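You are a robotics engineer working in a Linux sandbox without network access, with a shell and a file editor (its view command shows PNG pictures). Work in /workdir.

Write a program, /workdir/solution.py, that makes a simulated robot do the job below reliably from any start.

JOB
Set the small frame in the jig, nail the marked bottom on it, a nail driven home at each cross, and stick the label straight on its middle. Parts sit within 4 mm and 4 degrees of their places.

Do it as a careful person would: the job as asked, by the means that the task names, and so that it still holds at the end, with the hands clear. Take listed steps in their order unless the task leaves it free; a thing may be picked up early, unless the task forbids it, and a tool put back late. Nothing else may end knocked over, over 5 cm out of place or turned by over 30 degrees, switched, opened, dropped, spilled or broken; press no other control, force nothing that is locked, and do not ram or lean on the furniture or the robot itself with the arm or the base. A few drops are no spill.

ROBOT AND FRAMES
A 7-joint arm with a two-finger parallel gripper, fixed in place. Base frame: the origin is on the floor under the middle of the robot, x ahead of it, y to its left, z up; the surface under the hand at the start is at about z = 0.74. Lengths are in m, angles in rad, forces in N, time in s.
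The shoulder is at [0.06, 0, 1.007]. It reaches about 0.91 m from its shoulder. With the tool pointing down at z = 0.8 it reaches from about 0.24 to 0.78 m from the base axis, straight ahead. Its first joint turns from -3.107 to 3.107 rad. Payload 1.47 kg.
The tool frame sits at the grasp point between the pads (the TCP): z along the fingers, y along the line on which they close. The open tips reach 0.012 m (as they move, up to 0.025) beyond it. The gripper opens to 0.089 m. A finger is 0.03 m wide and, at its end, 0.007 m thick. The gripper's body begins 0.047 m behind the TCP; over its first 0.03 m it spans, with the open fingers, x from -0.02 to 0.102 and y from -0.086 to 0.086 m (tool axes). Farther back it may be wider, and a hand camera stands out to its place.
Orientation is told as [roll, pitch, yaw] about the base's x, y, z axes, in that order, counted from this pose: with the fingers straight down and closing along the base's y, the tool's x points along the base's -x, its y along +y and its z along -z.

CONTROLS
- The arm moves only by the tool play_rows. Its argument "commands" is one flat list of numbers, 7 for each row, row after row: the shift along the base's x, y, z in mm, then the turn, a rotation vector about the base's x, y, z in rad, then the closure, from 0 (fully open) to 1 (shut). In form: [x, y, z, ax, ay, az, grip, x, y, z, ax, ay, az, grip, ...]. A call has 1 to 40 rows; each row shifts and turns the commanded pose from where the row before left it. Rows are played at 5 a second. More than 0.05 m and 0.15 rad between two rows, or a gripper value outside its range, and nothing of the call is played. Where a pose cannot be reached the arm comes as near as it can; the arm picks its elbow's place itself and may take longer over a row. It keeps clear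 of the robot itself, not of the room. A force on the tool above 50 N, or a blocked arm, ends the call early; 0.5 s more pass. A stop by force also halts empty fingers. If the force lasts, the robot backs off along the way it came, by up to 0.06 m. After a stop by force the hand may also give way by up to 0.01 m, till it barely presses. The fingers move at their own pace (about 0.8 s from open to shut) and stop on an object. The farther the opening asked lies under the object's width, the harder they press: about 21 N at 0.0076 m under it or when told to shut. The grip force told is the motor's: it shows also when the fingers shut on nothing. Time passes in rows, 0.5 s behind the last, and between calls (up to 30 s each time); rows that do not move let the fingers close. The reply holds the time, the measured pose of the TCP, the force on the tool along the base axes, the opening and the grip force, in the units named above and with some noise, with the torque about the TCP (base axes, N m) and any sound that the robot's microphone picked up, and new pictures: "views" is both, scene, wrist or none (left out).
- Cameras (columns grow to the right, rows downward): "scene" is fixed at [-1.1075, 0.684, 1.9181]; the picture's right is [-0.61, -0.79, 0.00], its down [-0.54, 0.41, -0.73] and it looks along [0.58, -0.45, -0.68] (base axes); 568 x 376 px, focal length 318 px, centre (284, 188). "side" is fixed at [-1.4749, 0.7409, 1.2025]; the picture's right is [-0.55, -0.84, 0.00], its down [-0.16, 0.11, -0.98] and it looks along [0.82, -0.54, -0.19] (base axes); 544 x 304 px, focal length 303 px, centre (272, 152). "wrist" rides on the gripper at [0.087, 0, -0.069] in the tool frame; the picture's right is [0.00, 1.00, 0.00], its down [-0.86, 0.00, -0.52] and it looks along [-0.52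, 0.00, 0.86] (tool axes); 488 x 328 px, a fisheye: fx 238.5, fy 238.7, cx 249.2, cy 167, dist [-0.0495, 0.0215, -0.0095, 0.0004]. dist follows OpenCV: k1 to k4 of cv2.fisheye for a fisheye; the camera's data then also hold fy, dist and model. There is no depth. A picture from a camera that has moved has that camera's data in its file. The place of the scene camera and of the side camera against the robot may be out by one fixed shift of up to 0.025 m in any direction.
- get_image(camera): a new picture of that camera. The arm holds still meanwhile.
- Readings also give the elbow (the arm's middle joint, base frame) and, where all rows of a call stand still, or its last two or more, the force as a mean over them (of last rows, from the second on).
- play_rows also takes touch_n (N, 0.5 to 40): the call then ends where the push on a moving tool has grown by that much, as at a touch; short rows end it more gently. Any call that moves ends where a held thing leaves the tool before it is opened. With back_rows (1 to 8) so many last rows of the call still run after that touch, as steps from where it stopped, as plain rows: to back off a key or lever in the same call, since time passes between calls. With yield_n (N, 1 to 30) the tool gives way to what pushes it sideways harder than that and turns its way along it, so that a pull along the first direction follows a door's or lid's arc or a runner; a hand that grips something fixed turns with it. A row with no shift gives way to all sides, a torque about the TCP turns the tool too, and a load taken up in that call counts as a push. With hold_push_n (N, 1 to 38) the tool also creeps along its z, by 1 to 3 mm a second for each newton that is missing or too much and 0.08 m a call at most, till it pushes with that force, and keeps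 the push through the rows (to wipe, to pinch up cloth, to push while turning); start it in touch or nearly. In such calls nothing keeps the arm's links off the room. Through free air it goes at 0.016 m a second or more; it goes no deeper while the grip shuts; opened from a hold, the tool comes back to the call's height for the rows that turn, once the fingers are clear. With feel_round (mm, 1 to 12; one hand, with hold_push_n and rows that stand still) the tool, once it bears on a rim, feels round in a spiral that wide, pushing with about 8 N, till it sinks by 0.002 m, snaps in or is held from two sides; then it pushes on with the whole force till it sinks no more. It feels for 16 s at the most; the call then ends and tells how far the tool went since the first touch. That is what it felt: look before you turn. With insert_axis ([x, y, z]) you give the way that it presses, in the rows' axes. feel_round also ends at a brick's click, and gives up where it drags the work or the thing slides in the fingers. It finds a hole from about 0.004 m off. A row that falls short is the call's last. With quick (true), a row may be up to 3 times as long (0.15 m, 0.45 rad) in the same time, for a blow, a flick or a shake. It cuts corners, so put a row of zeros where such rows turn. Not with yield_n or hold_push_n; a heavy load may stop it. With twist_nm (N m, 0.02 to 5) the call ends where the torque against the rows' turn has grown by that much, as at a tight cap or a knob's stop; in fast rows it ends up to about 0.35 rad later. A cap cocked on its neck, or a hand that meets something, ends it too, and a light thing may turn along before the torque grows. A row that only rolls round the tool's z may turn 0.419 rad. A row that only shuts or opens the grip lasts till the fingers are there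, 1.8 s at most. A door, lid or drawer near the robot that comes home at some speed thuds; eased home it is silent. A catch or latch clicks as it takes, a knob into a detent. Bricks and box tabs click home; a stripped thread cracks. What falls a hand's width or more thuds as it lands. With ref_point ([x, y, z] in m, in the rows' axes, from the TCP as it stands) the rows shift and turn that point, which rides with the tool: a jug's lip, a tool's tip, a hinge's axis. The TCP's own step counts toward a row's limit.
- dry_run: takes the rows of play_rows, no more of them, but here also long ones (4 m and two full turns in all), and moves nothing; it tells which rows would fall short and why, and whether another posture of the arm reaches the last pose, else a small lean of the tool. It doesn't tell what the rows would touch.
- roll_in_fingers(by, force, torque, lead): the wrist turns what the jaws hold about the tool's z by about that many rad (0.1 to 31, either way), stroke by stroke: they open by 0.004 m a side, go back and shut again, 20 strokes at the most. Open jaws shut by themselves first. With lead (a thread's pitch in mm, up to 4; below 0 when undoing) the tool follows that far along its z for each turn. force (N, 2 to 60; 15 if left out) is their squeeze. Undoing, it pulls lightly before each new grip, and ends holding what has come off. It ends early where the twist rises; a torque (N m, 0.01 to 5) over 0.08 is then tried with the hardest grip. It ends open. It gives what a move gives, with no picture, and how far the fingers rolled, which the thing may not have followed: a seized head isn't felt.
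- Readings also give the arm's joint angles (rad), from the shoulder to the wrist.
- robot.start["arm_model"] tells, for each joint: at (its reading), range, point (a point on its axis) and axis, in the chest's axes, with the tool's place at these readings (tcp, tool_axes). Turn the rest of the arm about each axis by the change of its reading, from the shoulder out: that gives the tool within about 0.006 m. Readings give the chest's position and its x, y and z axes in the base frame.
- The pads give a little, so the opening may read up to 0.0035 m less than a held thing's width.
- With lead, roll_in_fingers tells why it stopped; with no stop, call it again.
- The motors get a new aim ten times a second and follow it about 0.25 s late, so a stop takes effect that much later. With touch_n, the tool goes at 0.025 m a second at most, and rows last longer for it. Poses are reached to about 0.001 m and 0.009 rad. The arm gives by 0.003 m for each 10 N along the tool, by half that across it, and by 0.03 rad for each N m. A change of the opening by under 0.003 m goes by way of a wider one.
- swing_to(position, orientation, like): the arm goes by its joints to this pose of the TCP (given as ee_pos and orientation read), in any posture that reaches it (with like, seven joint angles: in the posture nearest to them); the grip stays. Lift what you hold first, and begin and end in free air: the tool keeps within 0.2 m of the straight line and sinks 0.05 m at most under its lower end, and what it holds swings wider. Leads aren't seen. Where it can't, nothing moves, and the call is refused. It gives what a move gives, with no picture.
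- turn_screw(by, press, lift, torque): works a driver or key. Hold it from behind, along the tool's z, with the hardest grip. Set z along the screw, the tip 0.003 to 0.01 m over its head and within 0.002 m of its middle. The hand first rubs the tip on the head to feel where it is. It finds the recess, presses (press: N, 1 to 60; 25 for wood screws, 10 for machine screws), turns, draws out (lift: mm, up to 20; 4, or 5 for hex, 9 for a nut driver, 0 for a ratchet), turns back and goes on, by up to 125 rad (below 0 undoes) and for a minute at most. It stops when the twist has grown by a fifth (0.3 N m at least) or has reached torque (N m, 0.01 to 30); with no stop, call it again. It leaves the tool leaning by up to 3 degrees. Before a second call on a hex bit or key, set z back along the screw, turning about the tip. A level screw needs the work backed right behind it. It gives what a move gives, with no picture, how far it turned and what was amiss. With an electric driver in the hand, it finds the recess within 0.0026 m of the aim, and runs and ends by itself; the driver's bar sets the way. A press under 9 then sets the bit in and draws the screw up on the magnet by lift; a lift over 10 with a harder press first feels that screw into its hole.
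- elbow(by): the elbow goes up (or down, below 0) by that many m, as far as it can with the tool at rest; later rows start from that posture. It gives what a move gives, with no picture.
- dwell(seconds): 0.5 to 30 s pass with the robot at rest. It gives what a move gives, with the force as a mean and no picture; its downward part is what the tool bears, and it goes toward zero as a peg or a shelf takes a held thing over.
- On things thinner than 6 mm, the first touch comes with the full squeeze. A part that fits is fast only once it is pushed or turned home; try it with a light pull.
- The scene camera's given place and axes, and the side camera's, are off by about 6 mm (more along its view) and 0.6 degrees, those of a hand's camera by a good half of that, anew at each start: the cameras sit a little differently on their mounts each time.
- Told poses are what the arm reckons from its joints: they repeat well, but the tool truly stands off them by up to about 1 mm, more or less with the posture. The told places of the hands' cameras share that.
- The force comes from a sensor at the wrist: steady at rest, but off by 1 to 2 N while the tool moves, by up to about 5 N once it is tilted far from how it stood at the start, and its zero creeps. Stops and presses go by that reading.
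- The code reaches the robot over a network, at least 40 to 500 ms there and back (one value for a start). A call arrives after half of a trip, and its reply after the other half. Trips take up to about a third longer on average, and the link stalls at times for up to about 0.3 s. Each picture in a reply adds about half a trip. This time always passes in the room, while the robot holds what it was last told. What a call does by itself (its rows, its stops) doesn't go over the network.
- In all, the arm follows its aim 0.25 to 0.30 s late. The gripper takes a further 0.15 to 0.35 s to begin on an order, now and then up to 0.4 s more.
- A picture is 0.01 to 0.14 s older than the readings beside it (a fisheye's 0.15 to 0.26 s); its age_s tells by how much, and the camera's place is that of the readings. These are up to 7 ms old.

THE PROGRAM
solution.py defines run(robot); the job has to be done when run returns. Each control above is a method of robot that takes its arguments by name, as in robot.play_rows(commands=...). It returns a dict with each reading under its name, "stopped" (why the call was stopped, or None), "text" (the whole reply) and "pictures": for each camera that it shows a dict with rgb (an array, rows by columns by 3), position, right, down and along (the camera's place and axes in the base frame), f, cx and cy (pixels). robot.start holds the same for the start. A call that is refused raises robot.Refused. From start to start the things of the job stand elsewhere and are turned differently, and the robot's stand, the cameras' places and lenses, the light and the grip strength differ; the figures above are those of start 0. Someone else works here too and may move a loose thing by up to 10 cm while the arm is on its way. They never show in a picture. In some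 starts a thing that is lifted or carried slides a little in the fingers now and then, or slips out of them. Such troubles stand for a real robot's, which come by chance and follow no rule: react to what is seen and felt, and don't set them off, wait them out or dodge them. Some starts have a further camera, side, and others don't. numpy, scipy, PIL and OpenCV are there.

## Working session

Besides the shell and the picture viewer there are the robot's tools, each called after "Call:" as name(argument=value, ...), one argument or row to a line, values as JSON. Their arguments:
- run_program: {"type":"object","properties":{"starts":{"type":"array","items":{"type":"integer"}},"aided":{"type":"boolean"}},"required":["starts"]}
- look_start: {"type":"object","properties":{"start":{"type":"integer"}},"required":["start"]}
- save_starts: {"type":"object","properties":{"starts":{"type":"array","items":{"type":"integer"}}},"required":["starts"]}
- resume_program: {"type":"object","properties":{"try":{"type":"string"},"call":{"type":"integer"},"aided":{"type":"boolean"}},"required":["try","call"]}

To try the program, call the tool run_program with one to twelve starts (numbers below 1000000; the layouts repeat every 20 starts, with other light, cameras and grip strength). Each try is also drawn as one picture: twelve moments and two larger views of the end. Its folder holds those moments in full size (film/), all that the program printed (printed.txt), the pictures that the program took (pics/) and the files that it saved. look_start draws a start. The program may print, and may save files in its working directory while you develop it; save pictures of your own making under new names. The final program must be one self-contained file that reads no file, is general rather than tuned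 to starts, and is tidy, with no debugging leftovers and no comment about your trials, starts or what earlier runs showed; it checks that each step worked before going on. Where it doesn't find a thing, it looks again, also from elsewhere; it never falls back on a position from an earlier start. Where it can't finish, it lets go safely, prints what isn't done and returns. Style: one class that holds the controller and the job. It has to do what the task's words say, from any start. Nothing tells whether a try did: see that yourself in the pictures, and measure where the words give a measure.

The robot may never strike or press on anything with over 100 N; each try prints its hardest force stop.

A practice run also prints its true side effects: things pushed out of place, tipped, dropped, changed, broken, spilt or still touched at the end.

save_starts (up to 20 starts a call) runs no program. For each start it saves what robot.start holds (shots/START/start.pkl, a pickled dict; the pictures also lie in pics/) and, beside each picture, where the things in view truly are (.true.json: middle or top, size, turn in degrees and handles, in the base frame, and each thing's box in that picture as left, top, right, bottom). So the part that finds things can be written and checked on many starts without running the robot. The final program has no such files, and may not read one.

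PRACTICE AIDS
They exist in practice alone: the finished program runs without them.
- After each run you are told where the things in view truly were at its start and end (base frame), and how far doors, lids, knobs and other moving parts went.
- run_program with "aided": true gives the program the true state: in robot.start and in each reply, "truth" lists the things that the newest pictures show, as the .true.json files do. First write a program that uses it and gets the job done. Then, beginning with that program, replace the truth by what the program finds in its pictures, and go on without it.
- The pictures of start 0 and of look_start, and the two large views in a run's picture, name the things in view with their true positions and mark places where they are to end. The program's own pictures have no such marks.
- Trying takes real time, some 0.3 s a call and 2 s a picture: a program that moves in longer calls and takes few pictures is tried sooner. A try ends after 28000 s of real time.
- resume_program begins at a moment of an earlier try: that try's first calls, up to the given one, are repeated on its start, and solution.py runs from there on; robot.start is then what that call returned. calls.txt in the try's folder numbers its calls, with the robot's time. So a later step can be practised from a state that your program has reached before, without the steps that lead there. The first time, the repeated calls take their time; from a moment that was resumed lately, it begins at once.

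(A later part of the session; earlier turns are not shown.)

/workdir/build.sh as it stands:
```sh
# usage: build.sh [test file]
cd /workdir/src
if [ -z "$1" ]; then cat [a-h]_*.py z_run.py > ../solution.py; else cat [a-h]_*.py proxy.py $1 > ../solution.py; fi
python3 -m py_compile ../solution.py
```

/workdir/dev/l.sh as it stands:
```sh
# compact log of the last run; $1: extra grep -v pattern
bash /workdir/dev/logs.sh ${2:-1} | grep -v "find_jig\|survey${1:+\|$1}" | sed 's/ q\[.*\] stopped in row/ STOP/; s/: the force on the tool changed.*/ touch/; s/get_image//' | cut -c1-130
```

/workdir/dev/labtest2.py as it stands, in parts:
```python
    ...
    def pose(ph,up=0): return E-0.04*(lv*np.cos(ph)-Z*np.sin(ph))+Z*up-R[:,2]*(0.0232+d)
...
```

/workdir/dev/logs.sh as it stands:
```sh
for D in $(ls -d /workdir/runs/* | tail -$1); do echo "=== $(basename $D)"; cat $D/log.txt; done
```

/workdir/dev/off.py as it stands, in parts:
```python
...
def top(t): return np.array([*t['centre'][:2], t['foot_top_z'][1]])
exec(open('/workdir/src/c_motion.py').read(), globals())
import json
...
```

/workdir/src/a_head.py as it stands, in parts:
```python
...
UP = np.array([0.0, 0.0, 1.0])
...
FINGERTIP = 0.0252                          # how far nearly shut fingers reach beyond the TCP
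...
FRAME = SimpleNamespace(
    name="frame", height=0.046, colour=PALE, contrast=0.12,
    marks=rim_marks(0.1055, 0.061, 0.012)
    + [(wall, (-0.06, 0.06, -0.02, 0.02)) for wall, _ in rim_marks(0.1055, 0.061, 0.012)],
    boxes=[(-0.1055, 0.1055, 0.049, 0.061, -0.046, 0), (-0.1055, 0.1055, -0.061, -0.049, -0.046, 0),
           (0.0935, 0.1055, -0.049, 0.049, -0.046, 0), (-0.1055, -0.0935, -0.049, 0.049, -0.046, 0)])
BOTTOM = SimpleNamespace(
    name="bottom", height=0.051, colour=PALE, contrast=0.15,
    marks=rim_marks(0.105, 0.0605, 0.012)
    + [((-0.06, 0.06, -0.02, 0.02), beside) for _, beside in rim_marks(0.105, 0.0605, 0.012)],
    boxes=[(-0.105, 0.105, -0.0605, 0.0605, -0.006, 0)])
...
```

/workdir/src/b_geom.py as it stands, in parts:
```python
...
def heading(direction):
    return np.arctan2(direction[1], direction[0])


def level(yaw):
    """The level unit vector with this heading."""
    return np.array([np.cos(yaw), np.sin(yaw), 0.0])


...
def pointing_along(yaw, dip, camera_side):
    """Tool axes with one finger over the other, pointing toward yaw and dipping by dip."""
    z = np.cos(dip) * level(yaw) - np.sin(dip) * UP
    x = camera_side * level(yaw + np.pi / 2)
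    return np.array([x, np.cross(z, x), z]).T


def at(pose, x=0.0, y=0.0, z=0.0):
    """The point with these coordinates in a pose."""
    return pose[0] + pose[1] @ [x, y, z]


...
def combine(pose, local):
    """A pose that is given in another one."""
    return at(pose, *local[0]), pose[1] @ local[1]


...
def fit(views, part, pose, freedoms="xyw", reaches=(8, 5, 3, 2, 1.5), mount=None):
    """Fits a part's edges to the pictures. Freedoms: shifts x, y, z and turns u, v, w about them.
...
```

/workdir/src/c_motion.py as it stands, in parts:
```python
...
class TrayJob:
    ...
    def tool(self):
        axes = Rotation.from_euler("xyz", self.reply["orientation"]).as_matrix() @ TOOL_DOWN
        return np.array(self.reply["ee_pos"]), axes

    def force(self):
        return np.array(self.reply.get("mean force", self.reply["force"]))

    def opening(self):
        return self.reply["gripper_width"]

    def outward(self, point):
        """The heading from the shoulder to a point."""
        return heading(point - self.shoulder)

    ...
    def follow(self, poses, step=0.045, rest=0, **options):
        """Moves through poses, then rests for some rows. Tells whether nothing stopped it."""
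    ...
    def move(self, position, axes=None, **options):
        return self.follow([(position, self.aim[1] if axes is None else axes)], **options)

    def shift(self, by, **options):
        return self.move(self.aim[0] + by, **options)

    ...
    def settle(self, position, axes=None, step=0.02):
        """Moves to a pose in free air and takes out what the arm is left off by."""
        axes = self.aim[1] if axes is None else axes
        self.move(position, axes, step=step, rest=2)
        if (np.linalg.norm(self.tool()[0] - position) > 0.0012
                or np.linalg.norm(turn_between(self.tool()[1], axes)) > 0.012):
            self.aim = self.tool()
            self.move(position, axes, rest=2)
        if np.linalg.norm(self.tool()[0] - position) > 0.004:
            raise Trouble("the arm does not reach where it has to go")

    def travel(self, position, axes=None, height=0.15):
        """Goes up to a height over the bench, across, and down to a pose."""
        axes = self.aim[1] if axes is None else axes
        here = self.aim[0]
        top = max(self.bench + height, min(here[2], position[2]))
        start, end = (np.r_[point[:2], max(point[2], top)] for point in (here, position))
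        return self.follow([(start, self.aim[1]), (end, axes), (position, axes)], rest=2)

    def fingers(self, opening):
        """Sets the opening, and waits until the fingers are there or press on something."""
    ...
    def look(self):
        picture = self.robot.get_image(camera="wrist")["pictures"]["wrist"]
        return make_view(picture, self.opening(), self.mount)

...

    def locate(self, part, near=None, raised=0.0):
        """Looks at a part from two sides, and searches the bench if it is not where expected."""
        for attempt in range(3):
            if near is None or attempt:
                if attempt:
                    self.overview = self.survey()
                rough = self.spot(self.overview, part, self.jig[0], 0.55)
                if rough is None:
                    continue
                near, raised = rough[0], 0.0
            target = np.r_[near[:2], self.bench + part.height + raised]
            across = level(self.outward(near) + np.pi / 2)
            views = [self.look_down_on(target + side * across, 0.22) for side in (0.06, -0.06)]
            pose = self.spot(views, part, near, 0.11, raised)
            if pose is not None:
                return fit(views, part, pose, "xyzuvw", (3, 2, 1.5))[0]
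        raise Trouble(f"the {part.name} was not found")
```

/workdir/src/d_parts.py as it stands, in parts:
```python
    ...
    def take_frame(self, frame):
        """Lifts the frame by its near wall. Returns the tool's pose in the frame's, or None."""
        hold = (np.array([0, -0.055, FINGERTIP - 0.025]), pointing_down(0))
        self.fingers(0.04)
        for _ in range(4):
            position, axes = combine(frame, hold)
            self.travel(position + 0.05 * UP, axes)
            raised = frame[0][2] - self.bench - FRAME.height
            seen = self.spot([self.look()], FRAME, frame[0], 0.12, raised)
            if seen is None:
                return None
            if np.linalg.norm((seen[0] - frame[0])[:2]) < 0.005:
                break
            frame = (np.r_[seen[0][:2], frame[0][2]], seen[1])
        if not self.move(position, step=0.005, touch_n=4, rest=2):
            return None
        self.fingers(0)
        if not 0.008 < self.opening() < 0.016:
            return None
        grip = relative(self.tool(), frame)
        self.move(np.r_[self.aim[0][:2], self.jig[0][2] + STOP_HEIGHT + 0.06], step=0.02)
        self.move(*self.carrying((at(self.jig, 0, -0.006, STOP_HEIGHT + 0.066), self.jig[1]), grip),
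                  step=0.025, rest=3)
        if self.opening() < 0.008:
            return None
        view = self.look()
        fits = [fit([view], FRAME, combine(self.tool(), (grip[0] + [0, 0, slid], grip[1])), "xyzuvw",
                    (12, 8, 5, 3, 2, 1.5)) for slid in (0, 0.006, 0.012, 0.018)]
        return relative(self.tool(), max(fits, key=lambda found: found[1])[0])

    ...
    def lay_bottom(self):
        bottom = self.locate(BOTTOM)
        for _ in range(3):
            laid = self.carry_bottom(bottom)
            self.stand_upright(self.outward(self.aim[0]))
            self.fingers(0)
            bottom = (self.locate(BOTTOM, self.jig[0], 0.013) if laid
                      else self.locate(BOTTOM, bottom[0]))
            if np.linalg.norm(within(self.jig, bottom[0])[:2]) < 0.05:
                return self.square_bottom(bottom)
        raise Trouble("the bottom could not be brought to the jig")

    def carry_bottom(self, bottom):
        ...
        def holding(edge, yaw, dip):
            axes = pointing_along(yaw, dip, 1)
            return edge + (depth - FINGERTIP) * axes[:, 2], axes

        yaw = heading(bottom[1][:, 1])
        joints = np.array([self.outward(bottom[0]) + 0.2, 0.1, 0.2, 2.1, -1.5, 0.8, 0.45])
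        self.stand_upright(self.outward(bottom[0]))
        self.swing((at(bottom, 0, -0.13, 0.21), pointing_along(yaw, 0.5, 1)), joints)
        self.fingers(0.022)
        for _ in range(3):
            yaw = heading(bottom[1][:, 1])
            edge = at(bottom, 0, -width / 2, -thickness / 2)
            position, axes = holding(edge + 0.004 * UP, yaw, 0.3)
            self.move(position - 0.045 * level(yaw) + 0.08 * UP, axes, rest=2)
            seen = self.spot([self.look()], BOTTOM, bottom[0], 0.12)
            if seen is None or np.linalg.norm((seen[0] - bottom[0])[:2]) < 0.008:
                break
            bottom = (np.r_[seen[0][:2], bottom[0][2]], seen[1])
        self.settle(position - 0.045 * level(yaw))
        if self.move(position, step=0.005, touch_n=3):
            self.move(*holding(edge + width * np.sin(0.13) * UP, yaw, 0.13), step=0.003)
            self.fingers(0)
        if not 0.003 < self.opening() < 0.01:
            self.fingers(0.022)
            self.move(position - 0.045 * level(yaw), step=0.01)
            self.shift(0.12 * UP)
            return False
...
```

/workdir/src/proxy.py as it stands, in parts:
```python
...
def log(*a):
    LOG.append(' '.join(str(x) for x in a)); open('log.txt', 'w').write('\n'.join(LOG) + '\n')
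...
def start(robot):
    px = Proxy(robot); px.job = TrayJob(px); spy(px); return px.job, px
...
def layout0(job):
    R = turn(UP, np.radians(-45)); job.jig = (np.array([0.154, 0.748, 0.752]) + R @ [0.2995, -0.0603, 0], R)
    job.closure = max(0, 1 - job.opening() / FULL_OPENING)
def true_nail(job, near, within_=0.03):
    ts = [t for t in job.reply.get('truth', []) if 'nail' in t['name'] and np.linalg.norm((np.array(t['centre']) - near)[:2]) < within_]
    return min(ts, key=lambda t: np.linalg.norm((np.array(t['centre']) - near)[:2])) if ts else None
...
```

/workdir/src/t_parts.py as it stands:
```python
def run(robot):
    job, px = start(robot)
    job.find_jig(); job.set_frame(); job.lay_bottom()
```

```bash
cd /workdir; python3 - <<'E'
import re
p='src/c_motion.py'; s=open(p).read()
s=s.replace('''        axes = self.aim[1] if axes is None else axes
        here = self.aim[0]
''','''        axes = self.aim[1] if axes is None else axes
        self.aim = self.tool()
        here = self.aim[0]
''')
s=s.replace('''    def locate(self, part''','''    def still_lies(self, part, pose):
        """Whether a look from where the hand stands shows a part at this pose."""
        seen, share, _ = fit([self.look()], part, pose, "xyzw")
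        return share > 0.7 and np.linalg.norm((seen[0] - pose[0])[:2]) < 0.004

    def locate(self, part''')
open(p,'w').write(s)
p='src/d_parts.py'; s=open(p).read()
a=s.index('        for _ in range(4):\n            position, axes = combine(frame, hold)'); b=s.index('        if not self.move(position, step=0.005, touch_n=4')
s=s[:a]+'''        position, axes = combine(frame, hold)
        self.travel(position + 0.05 * UP, axes)
        if not self.still_lies(FRAME, frame):
            return None
'''+s[b:]
a=s.index('        for _ in range(3):\n            yaw = heading(bottom[1][:, 1])'); b=s.index('        self.settle(position - 0.045 * level(yaw))')
s=s[:a]+'''        edge = at(bottom, 0, -width / 2, -thickness / 2)
        position, axes = holding(edge + 0.004 * UP, yaw, 0.3)
        self.move(position - 0.045 * level(yaw) + 0.08 * UP, axes, rest=2)
        if not self.still_lies(BOTTOM, bottom):
            return False
'''+s[b:]
open(p,'w').write(s)
E
bash build.sh t_parts.py
```

```text
(no output)
```

Call:
run_program(
  starts=[9],
  aided=true,
)

```text
start 9: the program ran to its end; ended at 191 s after 111 calls; force stops 0; side effects: none; picture: runs/063_start9/film.png
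truly, at the start (base frame, m): small frame middle [0.357, 0.413, 0.763], turned 80.0 degrees; marked bottom middle [0.538, 0.37, 0.788], turned -90.0 degrees; paper label middle [0.542, -0.237, 0.816], turned -76.0 degrees; leaflet middle [0.753, 0.108, 0.873], turned -95.0 degrees; label feeder middle [0.593, -0.224, 0.777], turned -76.0 degrees; peen hammer middle [0.328, -0.238, 0.788], turned -90.0 degrees
truly, at the end (base frame, m): small frame middle [0.479, 0.071, 0.775], turned 90.0 degrees; marked bottom middle [0.479, 0.07, 0.801], turned -90.0 degrees; paper label middle [0.542, -0.237, 0.816], turned -76.0 degrees; peen hammer middle [0.328, -0.238, 0.788], turned -90.0 degrees; label feeder middle [0.593, -0.224, 0.777], turned -76.0 degrees; leaflet middle [0.753, 0.108, 0.873], turned -95.0 degrees
```

```bash
cd /workdir; bash dev/l.sh | sed 's/| label.*//; s/<set_frame//; s/<lay_bottom//' | tail -n +10
```

```text
26 locate   | frame(-342.7,-120.9,763.0) y170 t0 | bottom(-299.8,60.1,788.0) y0 t0 
27 locate t47 T(-281.3,-95.9,929.9) F(0.1,0.1,0.2) w0.0 g20
28 locate   | frame(-342.7,-120.9,763.0) y170 t0 | bottom(-299.8,60.1,788.0) y0 t0 
   fit frame (-342.7,-120.9,785.3) y-10.2 t0.0 share 0.93 
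   search frame (-342.7,-120.9,785.3) y-10.2 t0.0
   fit frame (-342.7,-120.9,785.2) y-10.2 t0.1 share 0.93 
29 take_frame t49 T(-281.4,-96.0,929.9) F(-0.1,-0.2,0.2) w40.0 g0
30 take_frame t50 T(-281.3,-96.0,929.9) F(-0.1,-0.2,0.1) w40.0 g0
31 take_frame t55 T(-351.4,-176.0,836.5) F(-0.1,-0.1,-0.2) w40.0 g0
32 still_lies<take_frame   | frame(-342.7,-120.9,763.0) y170 t0 | bottom(-299.8,60.1,788.0) y0 t0 
   fit frame (-342.7,-121.4,784.8) y-10.2 t0.1 share 0.83 
33 take_frame t59 T(-351.6,-175.9,786.8) F(-0.1,-0.0,0.1) w40.0 g0
34 take_frame t60 T(-351.6,-175.9,787.0) F(-0.1,-0.1,0.3) w12.0 g28
35 take_frame t61 T(-351.6,-175.9,787.0) F(-0.3,-0.2,0.7) w12.0 g28
36 take_frame t63 T(-351.6,-176.4,862.6) F(-0.3,-0.2,-1.2) w12.0 g28
37 take_frame t67 T(2.4,-63.7,869.7) F(0.2,-0.0,-1.3) w12.0 g28
38 take_frame   | frame(1.2,-8.8,846.0) y180 t0 | bottom(-299.8,60.1,788.0) y0 t0 
   fit frame (1.8,-9.4,865.9) y-0.5 t1.7 share 0.89 
   fit frame (1.8,-9.4,865.9) y-0.5 t1.7 share 0.89 
   fit frame (1.6,-9.5,863.5) y-0.6 t6.4 share 0.55 
   fit frame (2.0,-9.3,863.8) y-0.7 t3.9 share 0.67 
39 lower_frame t69 T(2.2,-61.7,868.4) F(-0.2,0.1,-1.2) w12.0 g28
40 lower_frame t70 T(1.3,-60.6,868.0) F(-0.2,-0.2,-1.4) w12.0 g28
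41 touch<lower_frame t72 T(1.1,-60.6,853.5) F(0.0,-0.1,-0.8) w12.0 g28
42 touch<lower_frame t73 T(1.2,-60.5,853.7) F(-0.0,-0.2,-0.9) w12.0 g28
43 touch<lower_frame t76 T(5.8,-60.5,853.9) F(-1.0,-0.2,-1.3) w12.0 g28 STOP 12 touch
44 touch<lower_frame t78 T(5.7,-60.4,853.9) F(-0.9,-0.3,-1.3) w12.0 g28
45 lower_frame t79 T(0.5,-60.7,845.9) F(-0.2,-0.1,-1.2) w12.0 g28
46 touch<lower_frame t81 T(0.5,-61.0,825.1) F(-0.3,-0.0,-1.0) w12.0 g28
47 touch<lower_frame t82 T(0.5,-60.9,825.4) F(-0.2,0.1,-1.0) w12.0 g28
48 touch<lower_frame t85 T(1.5,-53.0,825.3) F(0.3,-0.5,-1.2) w12.0 g28 STOP 12 touch
49 touch<lower_frame t86 T(1.4,-53.0,825.4) F(0.1,-0.5,-1.3) w12.0 g28
50 lower_frame t87 T(1.2,-54.2,825.0) F(-0.2,-0.0,-1.5) w12.0 g28
51 touch<lower_frame t91 T(0.7,-53.5,799.0) F(0.9,-1.1,1.8) w12.0 g28 STOP 17 touch
52 touch<lower_frame t92 T(0.7,-53.4,799.6) F(0.1,-0.7,1.0) w12.0 g28
53 set_frame t93 T(0.7,-53.8,799.2) F(-0.0,-0.2,0.4) w30.4 g0
54 set_frame t94 T(0.7,-53.8,799.2) F(-0.1,-0.1,-0.1) w30.4 g0
55 set_frame t95 T(0.9,-53.7,869.0) F(-0.4,-0.0,0.1) w30.4 g0
56 set_frame t97 T(0.6,-53.9,868.8) F(-0.3,-0.0,-0.1) w0.0 g20
57 set_frame t98 T(0.6,-53.9,868.8) F(-0.3,-0.1,-0.1) w0.0 g20
58 locate t102 T(-48.6,-42.8,942.6) F(-0.2,-0.1,0.2) w0.0 g20
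59 locate   | frame(-0.8,1.2,775.0) y180 t0 | bottom(-299.8,60.1,788.0) y0 t0 
60 locate t104 T(60.5,-25.2,942.7) F(0.3,0.1,0.1) w0.0 g20
61 locate   | frame(-0.8,1.2,775.0) y180 t0 | bottom(-299.8,60.1,788.0) y0 t0 
   fit frame (-0.2,0.7,797.0) y-0.0 t0.0 share 0.95 
   search frame (-0.2,0.7,797.0) y-0.0 t0.0
   fit frame (-0.3,0.7,797.0) y-0.0 t0.1 share 0.96 
   fit bottom (-300.0,60.2,789.8) y-0.0 t0.0 share 0.93 
   fit bottom (12.5,21.6,793.1) y0.8 t0.0 share 0.43 
   fit bottom (211.6,-43.0,798.2) y-5.2 t0.0 share 0.29 
   fit bottom (270.5,-49.5,804.3) y-6.9 t0.0 share 0.28 
   search bottom (-300.0,60.2,789.8) y-0.0 t0.0
62 locate t109 T(-300.8,-26.0,923.4) F(-0.4,-0.0,0.1) w0.0 g20
63 locate   | frame(-0.8,1.2,775.0) y180 t0 | bottom(-299.8,60.1,788.0) y0 t0 
64 locate t111 T(-215.4,38.3,922.4) F(0.1,0.1,-0.2) w0.0 g20
65 locate   | frame(-0.8,1.2,775.0) y180 t0 | bottom(-299.8,60.1,788.0) y0 t0 
   fit bottom (-300.0,60.1,790.1) y0.1 t0.0 share 1.00 
   search bottom (-300.0,60.1,790.1) y0.1 t0.0
   fit bottom (-300.2,60.2,790.2) y0.0 t0.4 share 1.00 
66 stand_upright<carry_bottom t112 T(-216.1,38.5,938.8) F(-0.2,0.1,0.0) w0.0 g20
67 stand_upright<carry_bottom t114 T(-205.4,-62.5,1040.4) F(-0.3,-0.4,0.3) w0.0 g20 q[ 0.67 -0.11 -0.01  1.95 -0.    1.29  0.  ] 
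68 carry_bottom t117 T(-301.2,-69.2,1000.8) F(0.2,0.0,0.2) w0.0 g20 q[ 0.99 -0.1   0.12  2.35 -1.4   0.91  0.5 ] 
69 carry_bottom t118 T(-300.9,-68.1,1000.9) F(0.0,0.1,0.3) w22.0 g0
70 carry_bottom t119 T(-300.9,-68.1,1000.9) F(-0.0,0.2,0.2) w22.0 g0
71 carry_bottom t121 T(-299.9,-45.4,871.5) F(-0.4,0.2,-0.0) w22.0 g0
72 still_lies<carry_bottom   | frame(-0.8,1.2,775.0) y180 t0 | bottom(-299.8,60.1,788.0) y0 t0 
   fit bottom (-300.1,60.0,790.9) y-0.4 t0.4 share 0.98 
73 carry_bottom t123 T(-299.6,-44.8,791.3) F(-0.2,0.1,-0.2) w22.0 g0
74 carry_bottom t125 T(-299.4,0.2,791.9) F(0.2,-0.1,0.1) w22.0 g0
75 carry_bottom t127 T(-299.4,0.1,803.9) F(0.1,-0.1,-0.5) w22.0 g0
76 carry_bottom t128 T(-299.4,-0.0,803.4) F(-0.1,0.0,-0.1) w6.0 g27
77 carry_bottom t129 T(-299.4,0.1,803.5) F(-0.2,0.1,0.1) w6.0 g28
78 carry_bottom t131 T(-299.6,0.3,852.8) F(-0.1,0.1,-1.1) w6.0 g27
79 carry_bottom t133 T(-299.9,-0.4,907.3) F(-0.3,0.2,-1.1) w6.0 g28
80 carry_bottom t136 T(0.4,-56.0,902.7) F(0.3,-0.2,-1.0) w6.0 g28
81 touch<carry_bottom t140 T(0.5,-55.4,879.5) F(-0.1,-0.4,0.1) w6.0 g28 STOP 14 touch
82 touch<carry_bottom t141 T(0.5,-55.4,879.5) F(-0.1,-0.4,-0.0) w6.0 g27
83 let_down<carry_bottom t142 T(0.5,-55.4,879.5) F(-0.1,-0.4,-0.1) w34.1 g0
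84 let_down<carry_bottom t143 T(0.5,-55.4,879.5) F(-0.3,-0.4,-0.1) w34.1 g0
85 let_down<carry_bottom t148 T(0.9,-74.9,808.7) F(0.0,-0.3,0.2) w34.1 g0
86 let_down<carry_bottom t150 T(1.0,-109.5,808.8) F(-0.0,0.1,0.1) w34.1 g0
87 let_down<carry_bottom t152 T(0.5,-109.4,908.2) F(0.3,-0.4,0.4) w34.1 g0
88 stand_upright t154 T(0.6,-110.2,939.4) F(0.1,0.1,-0.5) w34.1 g0
89 stand_upright t157 T(-29.4,20.8,1039.4) F(-0.0,0.3,0.0) w34.1 g0 q[ 0.18 -0.1   0.04  1.94  0.    1.3  -0.  ] 
90 lay_bottom t158 T(-29.2,20.9,1039.6) F(-0.1,0.1,-0.0) w0.0 g23
91 lay_bottom t159 T(-29.1,20.9,1039.6) F(-0.2,0.1,0.0) w0.0 g23
92 locate t161 T(-48.8,-43.1,948.9) F(-0.4,-0.1,0.1) w0.0 g22
93 locate   | frame(-0.8,1.2,775.0) y180 t0 | bottom(0.2,-12.8,801.0) y0 t0 
94 locate t164 T(60.3,-25.5,948.3) F(0.5,0.1,0.2) w0.0 g23
95 locate   | frame(-0.8,1.2,775.0) y180 t0 | bottom(0.2,-12.8,801.0) y0 t0 
   fit bottom (0.2,-12.9,802.9) y0.0 t0.0 share 1.00 
   search bottom (0.2,-12.9,802.9) y0.0 t0.0
   fit bottom (0.1,-12.9,802.8) y0.1 t0.4 share 1.00 
96 square_bottom t166 T(-0.2,-101.1,820.4) F(-0.2,0.2,-0.1) w0.0 g22
97 touch<square_bottom t170 T(-0.0,-74.6,820.6) F(-0.1,-0.7,0.0) w0.0 g23 STOP 16 touch
98 touch<square_bottom t171 T(-0.1,-74.7,820.6) F(-0.1,-0.3,0.1) w0.0 g23
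99 square_bottom t172 T(-0.6,-79.3,820.6) F(-0.2,-0.1,0.4) w0.0 g23
100 feel_height<square_bottom t174 T(-80.1,-0.3,835.5) F(-0.1,-0.1,0.1) w0.0 g23
101 touch<feel_height t177 T(-79.6,-0.2,828.6) F(0.1,-0.2,0.9) w0.0 g23 STOP 11 touch
102 touch<feel_height t178 T(-79.9,-0.1,828.6) F(-0.0,-0.2,0.4) w0.0 g23
103 feel_height<square_bottom t179 T(-79.6,0.1,848.6) F(-0.1,-0.1,0.0) w0.0 g22
104 feel_height<square_bottom t181 T(80.6,0.1,836.0) F(-0.2,-0.2,0.2) w0.0 g22
105 touch<feel_height t184 T(80.3,-0.1,828.6) F(0.3,-0.1,0.5) w0.0 g22 STOP 11 touch
106 touch<feel_height t185 T(80.3,-0.0,828.6) F(0.0,-0.2,0.4) w0.0 g23
107 feel_height<square_bottom t186 T(80.3,-0.1,848.7) F(-0.2,-0.2,0.3) w0.0 g22
108 locate<square_bottom t188 T(-48.5,-43.5,948.5) F(-0.4,-0.4,0.4) w0.0 g22
109 locate<square_bottom   | frame(-0.8,1.2,775.0) y180 t0 | bottom(0.2,1.2,801.0) y0 t0 
110 locate<square_bottom t190 T(60.1,-25.2,948.3) F(0.2,-0.1,0.1) w0.0 g22
111 locate<square_bottom   | frame(-0.8,1.2,775.0) y180 t0 | bottom(0.2,1.2,801.0) y0 t0 
   fit bottom (0.3,0.7,802.7) y-0.0 t0.0 share 0.98 
   search bottom (0.3,0.7,802.7) y-0.0 t0.0
   fit bottom (0.1,0.7,802.8) y0.0 t0.4 share 0.99 
```

View /workdir/runs/063_start9/film.png

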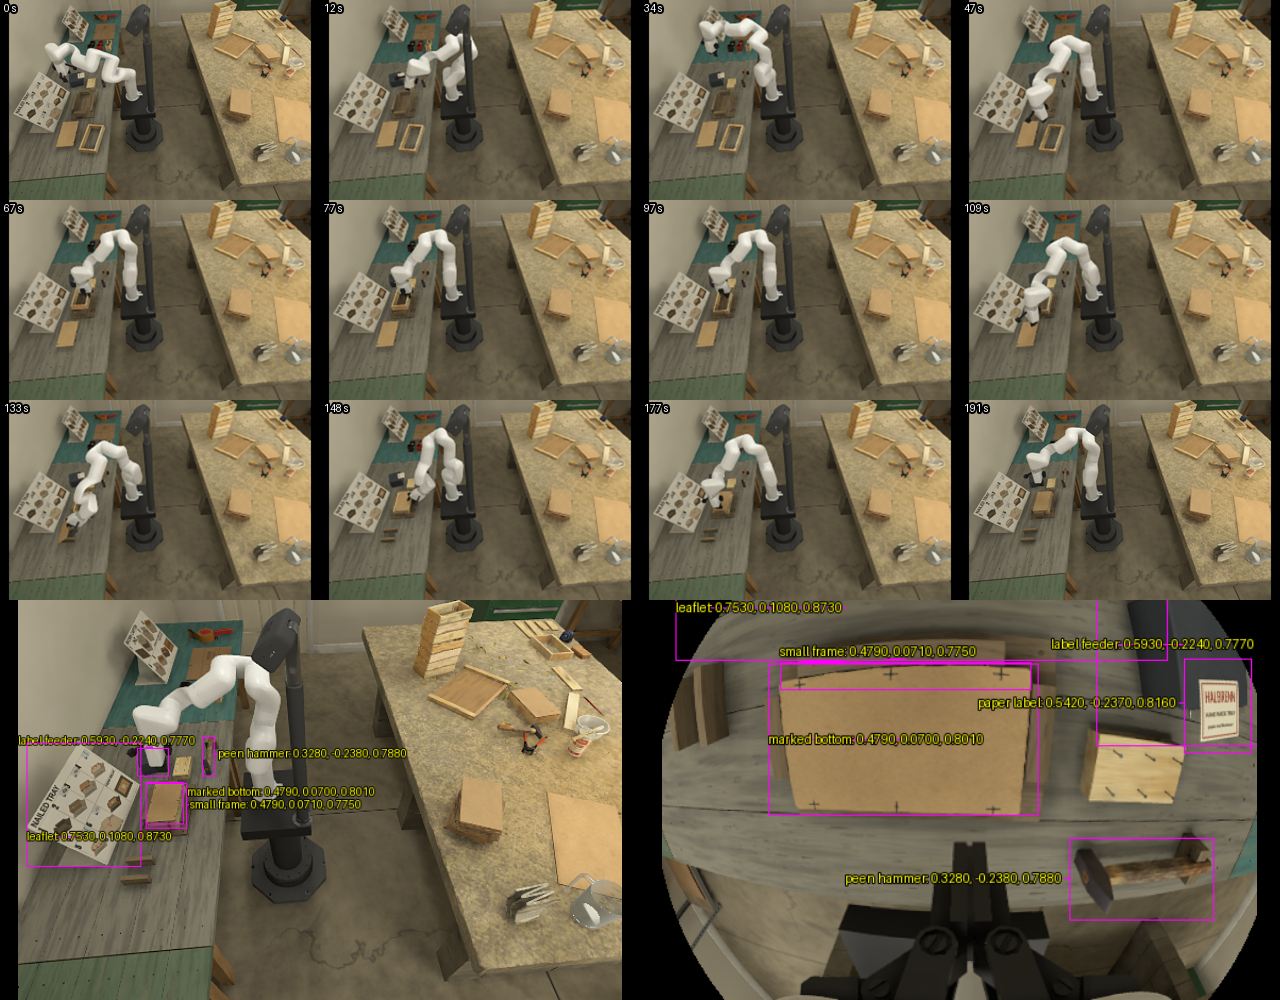

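Call:
run_program(
  starts=[1,2,3,4,5,6,7,12],
  aided=true,
)

```text
start 1: the program ran to its end; ended at 193 s after 111 calls; force stops 0; side effects: none; picture: runs/064_start1/film.png
truly, at the start (base frame, m): small frame middle [0.13, 0.555, 0.763], turned 138.0 degrees; marked bottom middle [0.26, 0.713, 0.788], turned -45.0 degrees; paper label middle [0.773, 0.341, 0.816], turned -23.0 degrees; peen hammer middle [0.542, 0.134, 0.788], turned -45.0 degrees
truly, at the end (base frame, m): small frame middle [0.431, 0.459, 0.775], turned 135.0 degrees; marked bottom middle [0.431, 0.458, 0.801], turned -45.0 degrees; paper label middle [0.773, 0.341, 0.816], turned -23.0 degrees; peen hammer middle [0.542, 0.134, 0.788], turned -45.0 degrees; leaflet middle [0.522, 0.746, 0.873], turned -53.0 degrees; label feeder middle [0.793, 0.39, 0.777], turned -23.0 degrees

start 2: the program ran to its end; ended at 180 s after 111 calls; force stops 0; side effects: none; picture: runs/064_start2/film.png
truly, at the start (base frame, m): small frame middle [0.076, 0.488, 0.763], turned 152.0 degrees; marked bottom middle [0.19, 0.642, 0.788], turned -45.0 degrees; paper label middle [0.666, 0.262, 0.816], turned -32.0 degrees; leaflet middle [0.528, 0.607, 0.873], turned -52.0 degrees; peen hammer middle [0.471, 0.063, 0.788], turned -45.0 degrees
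truly, at the end (base frame, m): small frame middle [0.36, 0.388, 0.775], turned 135.0 degrees; marked bottom middle [0.359, 0.389, 0.801], turned -45.0 degrees; paper label middle [0.666, 0.262, 0.816], turned -32.0 degrees; peen hammer middle [0.471, 0.063, 0.788], turned -45.0 degrees; leaflet middle [0.528, 0.607, 0.873], turned -52.0 degrees; label feeder middle [0.694, 0.307, 0.777], turned -32.0 degrees

start 3: the program ran to its end; ended at 211 s after 114 calls; force stops 0; side effects: none; picture: runs/064_start3/film.png
truly, at the start (base frame, m): small frame middle [0.139, 0.549, 0.763], turned 133.0 degrees; marked bottom middle [0.26, 0.642, 0.788], turned -45.0 degrees; paper label middle [0.736, 0.224, 0.816], turned -37.0 degrees
truly, at the end (base frame, m): small frame middle [0.431, 0.388, 0.775], turned 135.0 degrees; marked bottom middle [0.431, 0.388, 0.801], turned -45.0 degrees; paper label middle [0.736, 0.224, 0.816], turned -37.0 degrees; peen hammer middle [0.542, 0.063, 0.788], turned -45.0 degrees; leaflet middle [0.558, 0.621, 0.873], turned -47.0 degrees; label feeder middle [0.768, 0.266, 0.777], turned -37.0 degrees

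start 4: the program ran to its end; ended at 204 s after 110 calls; force stops 0; side effects: none; picture: runs/064_start4/film.png
truly, at the start (base frame, m): small frame middle [0.164, 0.59, 0.763], turned -37.0 degrees; marked bottom middle [0.296, 0.677, 0.788], turned -45.0 degrees; paper label middle [0.731, 0.302, 0.816], turned -61.0 degrees; peen hammer middle [0.577, 0.099, 0.788], turned -45.0 degrees
truly, at the end (base frame, m): small frame middle [0.466, 0.423, 0.775], turned -45.0 degrees; marked bottom middle [0.466, 0.423, 0.801], turned -46.0 degrees; paper label middle [0.731, 0.302, 0.816], turned -61.0 degrees; peen hammer middle [0.577, 0.099, 0.788], turned -45.0 degrees; label feeder middle [0.778, 0.327, 0.777], turned -61.0 degrees; leaflet middle [0.65, 0.673, 0.873], turned -51.0 degrees

start 5: the program ran to its end; ended at 219 s after 113 calls; force stops 0; side effects: none; picture: runs/064_start5/film.png
truly, at the start (base frame, m): small frame middle [0.042, 0.583, 0.763], turned 126.0 degrees; marked bottom middle [0.19, 0.713, 0.788], turned -45.0 degrees; paper label middle [0.673, 0.287, 0.816], turned -31.0 degrees; peen hammer middle [0.471, 0.134, 0.788], turned -45.0 degrees
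truly, at the end (base frame, m): small frame middle [0.36, 0.459, 0.775], turned 135.0 degrees; marked bottom middle [0.36, 0.458, 0.801], turned -45.0 degrees; paper label middle [0.673, 0.287, 0.816], turned -31.0 degrees; peen hammer middle [0.471, 0.134, 0.788], turned -45.0 degrees; leaflet middle [0.568, 0.667, 0.873], turned -46.0 degrees; label feeder middle [0.7, 0.332, 0.777], turned -31.0 degrees

start 6: the program ran to its end; ended at 191 s after 113 calls; force stops 0; side effects: none; picture: runs/064_start6/film.png
truly, at the start (base frame, m): small frame middle [0.12, 0.494, 0.763], turned -46.0 degrees; marked bottom middle [0.225, 0.607, 0.788], turned -45.0 degrees; paper label middle [0.693, 0.254, 0.816], turned -40.0 degrees; peen hammer middle [0.506, 0.028, 0.788], turned -45.0 degrees; label feeder middle [0.727, 0.294, 0.777], turned -40.0 degrees
truly, at the end (base frame, m): small frame middle [0.395, 0.353, 0.775], turned -45.0 degrees; marked bottom middle [0.395, 0.353, 0.801], turned -45.0 degrees; paper label middle [0.693, 0.254, 0.816], turned -40.0 degrees; peen hammer middle [0.506, 0.028, 0.788], turned -45.0 degrees; leaflet middle [0.558, 0.565, 0.873], turned -44.0 degrees; label feeder middle [0.727, 0.294, 0.777], turned -40.0 degrees

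start 7: the program ran to its end; ended at 222 s after 112 calls; force stops 0; side effects: none; picture: runs/064_start7/film.png
truly, at the start (base frame, m): small frame middle [0.088, 0.655, 0.763], turned 138.0 degrees; marked bottom middle [0.26, 0.713, 0.788], turned -45.0 degrees; paper label middle [0.698, 0.315, 0.816], turned -78.0 degrees
truly, at the end (base frame, m): small frame middle [0.43, 0.46, 0.775], turned 135.0 degrees; marked bottom middle [0.431, 0.458, 0.801], turned -45.0 degrees; paper label middle [0.698, 0.315, 0.816], turned -78.0 degrees; peen hammer middle [0.542, 0.134, 0.788], turned -45.0 degrees; label feeder middle [0.749, 0.326, 0.777], turned -78.0 degrees; leaflet middle [0.583, 0.72, 0.873], turned -57.0 degrees

start 12: the program ran to its end; ended at 206 s after 117 calls; force stops 0; side effects: none; picture: runs/064_start12/film.png
truly, at the start (base frame, m): small frame middle [0.187, 0.601, 0.763], turned 165.0 degrees; marked bottom middle [0.296, 0.748, 0.788], turned -45.0 degrees; paper label middle [0.751, 0.422, 0.816], turned -72.0 degrees
truly, at the end (base frame, m): small frame middle [0.466, 0.495, 0.775], turned 135.0 degrees; marked bottom middle [0.466, 0.494, 0.801], turned -45.0 degrees; paper label middle [0.751, 0.422, 0.816], turned -72.0 degrees; peen hammer middle [0.577, 0.17, 0.788], turned -45.0 degrees; leaflet middle [0.567, 0.747, 0.873], turned -50.0 degrees; label feeder middle [0.801, 0.438, 0.777], turned -72.0 degrees
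```

```bash
cd /workdir; for d in runs/064_*; do echo "$d $(grep -h 'take_frame.*w1[12]' $d/log.txt | head -1 | grep -o 'w1.*' | cut -c1-10) | $(grep 'let_down' $d/log.txt | sed -n 3,4p | grep -o 'F([^)]*)' | tr '\n' ' ') | $(grep 'locate<lay_bottom.*bottom(' $d/log.txt | tail -1 | grep -o 'bottom([^|]*')| $(grep 'locate<square.*bottom(' $d/log.txt | tail -1 | grep -o 'frame.*bottom([^|]*') $(grep 'fit bottom' $d/log.txt | tail -1)"; done; cat src/t_stand.py src/t_slip.py; cat dev/exp4.py | head -80
```

```text
runs/064_start1 w12.0 g28 | F(0.1,0.8,0.1) F(-0.1,0.8,0.3)  | bottom(1.6,-15.6,801.0) y0 t0 | frame(0.2,1.4,775.0) y180 t0 | bottom(0.9,0.7,801.0) y0 t0     fit bottom (0.4,0.7,802.4) y-0.0 t0.6 share 1.00 
runs/064_start12 w12.1 g28 | F(1.1,0.8,1.8) F(1.1,0.8,1.6)  | bottom(1.4,-11.7,801.0) y0 t0 | frame(-0.0,1.0,775.0) y180 t0 | bottom(0.7,0.3,801.0) y0 t0     fit bottom (0.3,1.1,802.9) y-0.0 t0.5 share 1.00 
runs/064_start2 w12.0 g28 | F(0.1,0.2,0.0) F(-0.2,-0.1,-0.3)  | bottom(-0.6,-4.8,801.0) y-0 t0 | frame(0.8,0.9,775.0) y180 t0 | bottom(-0.6,0.9,801.0) y-0 t0     fit bottom (-0.9,0.7,802.6) y0.2 t0.2 share 0.98 
runs/064_start3 w12.0 g25 | F(-0.1,-0.2,-0.3) F(-0.0,-0.4,0.1)  | bottom(0.4,-17.1,801.0) y-0 t0 | frame(0.4,1.3,775.0) y180 t0 | bottom(0.4,1.3,801.0) y-0 t0     fit bottom (-0.1,0.5,802.7) y-0.2 t0.5 share 1.00 
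runs/064_start4 w11.9 g28 | F(-0.6,0.7,-0.6) F(-0.2,1.1,-0.7)  | bottom(-0.2,-15.7,801.0) y-1 t0 | frame(0.5,0.6,775.0) y0 t0 | bottom(0.5,0.6,801.0) y-1 t0     fit bottom (0.5,0.8,803.0) y-0.7 t0.5 share 0.98 
runs/064_start5 w12.2 g24 | F(0.5,0.2,0.2) F(0.2,0.5,0.5)  | bottom(1.1,-16.8,801.0) y0 t0 | frame(0.4,0.9,775.0) y180 t0 | bottom(1.1,0.2,801.0) y0 t0     fit bottom (0.5,0.7,802.7) y-0.0 t0.5 share 1.00 
runs/064_start6 w12.0 g28 | F(-1.5,-0.9,0.7) F(-1.4,-0.6,0.4)  | bottom(-0.9,-17.2,801.0) y-0 t0 | frame(-0.9,1.2,775.0) y-0 t0 | bottom(-0.9,1.2,801.0) y-0 t0     fit bottom (-0.2,0.8,802.7) y0.1 t0.0 share 0.99 
runs/064_start7 w12.0 g28 | F(-0.4,0.9,0.1) F(0.1,0.7,0.0)  | bottom(0.8,-12.2,801.0) y-0 t0 | frame(-1.3,1.2,775.0) y180 t0 | bottom(0.8,0.5,801.0) y-0 t0     fit bottom (0.9,1.4,802.6) y-0.2 t0.4 share 0.97 
def run(robot):
    job, px = start(robot); layout0(job); J = job.jig
    for n, (i, j) in enumerate([(0, 1), (1, 1), (-1, 1), (0, -1)]):
        L = 0.012
        N = at(J, 0.2453 + 0.042 * i, -0.025 + 0.02 * j, 0.0346 + FINGERTIP - L)
        C = at(J, 0.082 * i, 0.0015 + 0.04 * j, 0.052 + 0.0256 + FINGERTIP - L)
        R = pointing_down(job.outward(N))
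        job.fingers(0.012)
        for a in ((np.pi / 2, 0) if n else (0,)):
            R = pointing_down(job.outward(N) + a)
            job.travel(N + UP * 0.025, R, height=0.1); job.settle(N, R); job.fingers(0); job.follow([], rest=2, views='wrist')
            if a: job.fingers(0.012)
        job.shift(UP * 0.015, step=0.01, rest=2, views='wrist')
        R = pointing_down(job.outward(C))
        job.travel(C + UP * 0.01, R, height=0.12); job.follow([], rest=2, views='wrist')
        job.move(C - UP * 0.004, step=0.001, touch_n=2); job.shift(-UP * 0.002, rest=3, views='wrist')
        job.closure = 1 - 0.008 / FULL_OPENING
        for k in range(3): job.follow([], rest=2, views='wrist')
        job.fingers(0.02); job.shift(UP * 0.04, rest=2, views='wrist'); log(true_nail(job, C))
def run(robot):
    job, px = start(robot); layout0(job); J = job.jig; out = []
    for n, ((i, j), L) in enumerate([((0, 1), 0.0007), ((1, 1), 0.0011), ((-1, 1), 0.0015), ((0, -1), 0.0009)]):
        N = at(J, 0.2453 + 0.042 * i, -0.025 + 0.02 * j, 0.0346)
        C = at(J, 0.082 * i, 0.0015 + 0.05 * j, 0.052 + 0.0256)
        R = pointing_down(job.outward(N)); job.fingers(0.012); d = FINGERTIP - L
        job.travel(N - R[:, 2] * d + UP * 0.025, R, height=0.1); fine(job, N - R[:, 2] * d); job.fingers(0)
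        s = f"grip L{(N[2]+FINGERTIP-job.tool()[0][2])*1e3:.1f} w{job.opening()*1e3:.1f} g{job.reply['finger_force']} "
        job.shift(UP * 0.015, step=0.005)
        R = pointing_down(job.outward(C)); P = C - R[:, 2] * d
        job.travel(P + UP * 0.01, R, height=0.12); job.settle(P + UP * 0.002); job.follow([], rest=2, views='wrist')
        t = true_nail(job, C)
        if t is None or job.opening() < 0.001: out.append('RES lost ' + s); continue
        xy = job.tool()[0]; s += f"tilt{t['tilt']}"
        for k in range(40):
            e = (xy - job.tool()[0]) * [1, 1, 0]; F = job.force()[2]
            job.shift(0.7 * e - UP * (0.0004 if F > 6 else 0.001), rest=2)
            Lh = (C[2] - (job.tool()[0] + R[:, 2] * FINGERTIP)[2])
            s += f" {Lh*1e3:.1f}:{job.force()[2]:.1f}"
            if Lh > 0.006 or job.force()[2] > 14: break
        job.follow([], rest=2, views='wrist'); t = true_nail(job, C)
        out.append(f"RES {s} {t and t['foot_top_z']} w{job.opening()*1e3:.1f} g{job.reply['finger_force']}")
        job.fingers(0.02); job.aim = job.tool(); job.shift(UP * 0.04)
    for o in out: log(o)

def test(b,cases,verbose=1):
    for n,((i,j),(L,TH,he,Fs,sg)) in enumerate(zip([(0,1),(1,1),(-1,1),(0,-1),(1,-1),(-1,-1)],cases)):
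        C=Jg(0.082*i,0.0023+0.0545*j-0.002*j,0.804+0.0256)
        rad=np.array([C[0]-0.06,C[1],0]); rad/=np.linalg.norm(rad)
        e={'in':-rad,'out':rad,'tan':np.cross(Z,rad)}[sg]; tan=np.cross(e,Z)
        R=down(np.arctan2(rad[1],rad[0])-np.pi/2*(sg!='tan'))
        off=-R[:,2]*(0.0232-L); log('---',L,TH,he,Fs,sg)
        N=W(0.5448+0.042*i,-0.0853+0.02*j,0.7866)+off
        b.grip=gw(0.012)
        b.go(N+Z*0.06,R); b.go(N-R[:,2]*0.02,R); b.fine(N,R)
        b.fingers(1,3)
        b.go(b.p+Z*0.015,step=0.01); b.go(N+Z*0.07)
        C=C+off
        b.go(C+Z*0.03); b.go(C+Z*0.004,views='wrist'); 
        t=near(b,C)
        if t is None: log('lost'); continue
        gap=t['foot_top_z'][0]-0.804; C=C+Z*(b.last['ee_pos'][2]-C[2]-gap)
        b.fine(C+Z*0.001)
        def state():
            Rm=b.Rm(b.last); Q=np.array(b.last['ee_pos'])+0.0232*Rm[:,2]; Lh=(0.8296-Q[2])/-Rm[2,2]
            y=Rm[:,1]*np.sign(Rm[:,1]@e)
            return Q-Lh*Rm[:,2]-y*max(0,b.last['gripper_width']-0.0033)/2,Lh,np.arcsin(-Rm[:,2]@e),np.array(b.last.get('mean force',b.last['force']))
        P=state()[0]
        def still(): return [[0,0,0,0,0,0,b.grip]]*2
        b.play([[0,0,-1,0,0,0,1]]+[[*(-rad*0.3)[:2],-1.1,0,0,0,1]]*4+still())
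        def show(tag):
            h,Lh,th,F=state(); t=near(b,C); s='none'
            if t: d=np.array(t['centre'])-P; s=f"n({d@e*1e3:.1f},{d@tan*1e3:.1f}) t{t['tilt']} z{t['foot_top_z'][0]}"
            log(f"{tag} th{th:.2f} h({(h-P)@e*1e3:.1f},{(h-P)@tan*1e3:.1f}) L{Lh*1e3:.1f} F({F@e:.1f},{F@tan:.1f},{F[2]:.1f}) w{b.last['gripper_width']*1e3:.1f}",s,(b.last['stopped'] or '')[:50])
        def step(Fz,dth,he=0,gain=0.8,dz=0,de=0,n=2):
            h,Lh,th,F=state(); dF=Fz-F[2]
            m=(P+e*he-h)*1000*gain*[1,1,0]-rad*0.19*dF-Z*(dF/1.45+dz)+e*de
            b.play([[*(m/n),*(-tan*dth/n),b.grip]]*n+still(),ref_point=[float(x) for x in h-np.array(b.last['ee_pos'])])
        if state()[1]>0.0048: show('deep'); b.fingers(gw(0.03),2); b.sync(); b.go(b.p+Z*0.06); continue
        step(6.5,0.1,he)
        for k in range(20):
            if n<verbose: show('tilt')
            h,Lh,th,F=state()
            if th>TH-0.02: break
            step(7.5+(F@e>1.2)*1.5,min(0.06,TH-th),he)
        step(9.3,0,he); show('ready')
        for Fz in Fs:
            L0=state()[1]; step(Fz,0,he,gain=0.3,n=3); show(Fz)
            t=near(b,C)
            if t['foot_top_z'][0]<0.8025: break
        for k in range(3):
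            b.last=b.r.dwell(seconds=10)
            if n<verbose or k==2: show('hold')
        b.sync(); b.fingers(gw(0.03),2);  b.sync(); b.go(b.p+Z*0.04); show('rel')
        b.go(b.p+Z*0.02,R)
```

```bash
cd /workdir; grep -h RES runs/05[89]*/log.txt runs/060*/log.txt | cut -c1-260; cat > src/t_lean.py <<'E'
CASES = [(0.12, 0.35, 0.0), (0.2, 0.35, 0.0), (0.2, 0.0, 0.0), (0.3, 0.2, 0.0)]
def run(robot):
    job, px = start(robot); layout0(job); J = job.jig; out = []
    e = -J[1][:, 1]; yaw = heading(e)
    for n, ((i, j), (th, hr, pit)) in enumerate(zip([(0, 1), (1, 1), (-1, 1), (0, -1), (1, -1), (-1, -1)], CASES)):
        L = 0.014; out.append(f"RES --- th{th} hr{hr}")
        N = at(J, 0.2453 + 0.042 * i, -0.025 + 0.02 * j, 0.0346)
        C = at(J, 0.082 * i, 0.0015 + 0.03 * j, 0.052)
        rad = level(job.outward(C))
        R = pointing_along(yaw, np.pi / 2, -1); job.fingers(0.012); P = N + UP * (FINGERTIP - L)
        job.travel(P + UP * 0.025, R, height=0.1); job.settle(P); job.fingers(0)
        job.shift(UP * 0.015, step=0.005)
        R = pointing_along(yaw, np.pi / 2 - th, -1); z = R[:, 2]
        P = C - z * (FINGERTIP + 0.0256 - L)
        job.travel(P + UP * 0.01, R, height=0.12); job.settle(P + UP * 0.002)
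        def show(tag, pic=True):
            if pic: job.follow([], rest=2, views='wrist')
            t = true_nail(job, C); T = job.tool(); tip = at(T, 0, 0, FINGERTIP) - C; F = job.force()
            out.append(f"RES {tag} tip({tip@e*1e3:.1f},{tip@J[1][:,0]*1e3:.1f},{tip[2]*1e3:.1f}) th{np.arcsin(T[1][:,2]@e):.2f} F({F@e:.1f},{F@J[1][:,0]:.1f},{F[2]:.1f}) w{job.opening()*1e3:.1f} g{job.reply['finger_force']:.1f} "
                       + (f"n t{t['tilt']} z{t['foot_top_z']}" if t else '') + ' ' + (job.reply['stopped'] or '')[:40])
        show('hover')
        for k in range(14):
            T = job.tool(); d = C - at(T, 0, 0, FINGERTIP); err = d - z * (d @ z)
            job.shift(0.7 * err + z * 0.002 - rad * 0.0005 * (0 < job.force()[2] < 7), rest=2); show(k, False)
            if job.force()[2] > 11.5: break
        show('landed')
        for k in range(3):
            job.shift(-UP * 0.0065 - rad * 0.0018 - e * 0.0065 * hr, step=0.004); show('press')
        job.shift(3 * (UP * 0.0065 + rad * 0.0018 + e * 0.0065 * hr), step=0.004); show('eased')
        job.fingers(0.02); show('open'); job.aim = job.tool(); job.shift(UP * 0.04); show('up')
    for o in out: log(o)
E
bash build.sh t_lean.py
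```

```text
RES 0  11.5:-0.1 12.0:0.6 12.1:2.1 12.1:3.7 12.1:4.5 12.2:5.8 12.3:6.9 12.4:8.1 12.4:8.1 12.4:8.1 13.2:8.3 13.2:8.3 14.1:8.3 14.4:8.0 14.6:8.1 14.6:8.1 15.5:8.3 15.6:8.0 15.6:7.9 15.6:7.9 16.2:8.4 16.2:8.5 16.3:8.5 17.5:8.4 17.5:8.4 17.7:8.2 17.7:8.2 18.8:8.5 
RES 0  14.3:0.1 15.4:0.1 15.5:1.8 15.6:4.0 15.7:4.7 15.8:6.1 15.8:7.6 15.8:7.6 15.8:7.5 15.8:7.4 15.8:7.3 16.0:7.2 16.0:7.8 16.1:7.7 16.1:7.6 16.1:7.8 16.1:7.8 16.1:7.7 16.9:8.1 16.9:7.9 16.9:7.9 17.2:7.2 17.2:7.2 17.2:8.4 17.2:8.2 17.2:8.1 17.2:8.0 17.2:8.0 1
RES 0.3  9.4:-0.3 10.5:-0.3 11.5:-0.3 12.5:-0.4 12.9:0.7 13.3:1.7 14.3:2.6 15.2:2.7 15.6:3.1 17.8:2.9 18.8:3.0 19.6:2.9 20.0:3.4 20.0:4.9 20.0:6.5 20.0:7.7 20.0:8.0 20.0:8.1 20.0:8.3 20.0:8.6 20.0:8.6 20.0:8.6 20.0:10.0 20.1:10.0 20.1:10.0 20.1:9.2 20.1:10.6 2
RES lost grip L0.0 w0.0 g14.1 
RES lost grip L-0.1 w0.0 g14.1 
RES grip L2.1 w3.5 g17.1 tilt3 0.4:-0.0 1.5:0.0 2.0:0.9 2.1:3.4 2.3:4.4 2.3:5.4 2.4:5.3 2.5:6.8 2.6:7.8 2.6:7.8 2.6:7.8 2.9:8.8 4.0:8.0 4.5:7.3 4.6:8.0 4.7:8.0 5.1:8.6 5.8:8.3 6.0:8.0 [0.804, 0.83] w3.5 g17.5
RES lost grip L-0.2 w0.0 g14.3 
RES lost grip L-0.1 w0.0 g14.1 
RES lost grip L0.0 w0.0 g13.9 
RES lost grip L0.0 w0.0 g14.3 
RES lost grip L-0.2 w0.0 g14.0 
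```

Call:
resume_program(
  try="026_start260",
  call=48,
  aided=true,
)

```text
start 260: the program ran to its end; ended at 252 s after 139 calls; force stops 0; side effects: none; picture: runs/065_start260/film.png
truly, at the start (base frame, m): small frame middle [0.034, 0.636, 0.763], turned -62.0 degrees; marked bottom middle [0.154, 0.748, 0.788], turned -45.0 degrees; paper label middle [0.655, 0.373, 0.816], turned -27.0 degrees; peen hammer middle [0.436, 0.17, 0.788], turned -45.0 degrees
truly, at the end (base frame, m): small frame middle [0.324, 0.495, 0.775], turned -45.0 degrees; marked bottom middle [0.325, 0.495, 0.801], turned -45.0 degrees; wire nail middle [0.293, 0.48, 0.805], turned -108.0 degrees; wire nail middle [0.289, 0.589, 0.805], turned -5.0 degrees; wire nail middle [0.34, 0.528, 0.805], turned -139.0 degrees; paper label middle [0.655, 0.373, 0.816], turned -27.0 degrees; peen hammer middle [0.436, 0.17, 0.788], turned -45.0 degrees; leaflet middle [0.48, 0.782, 0.873], turned -48.0 degrees; label feeder middle [0.679, 0.42, 0.777], turned -27.0 degrees
```

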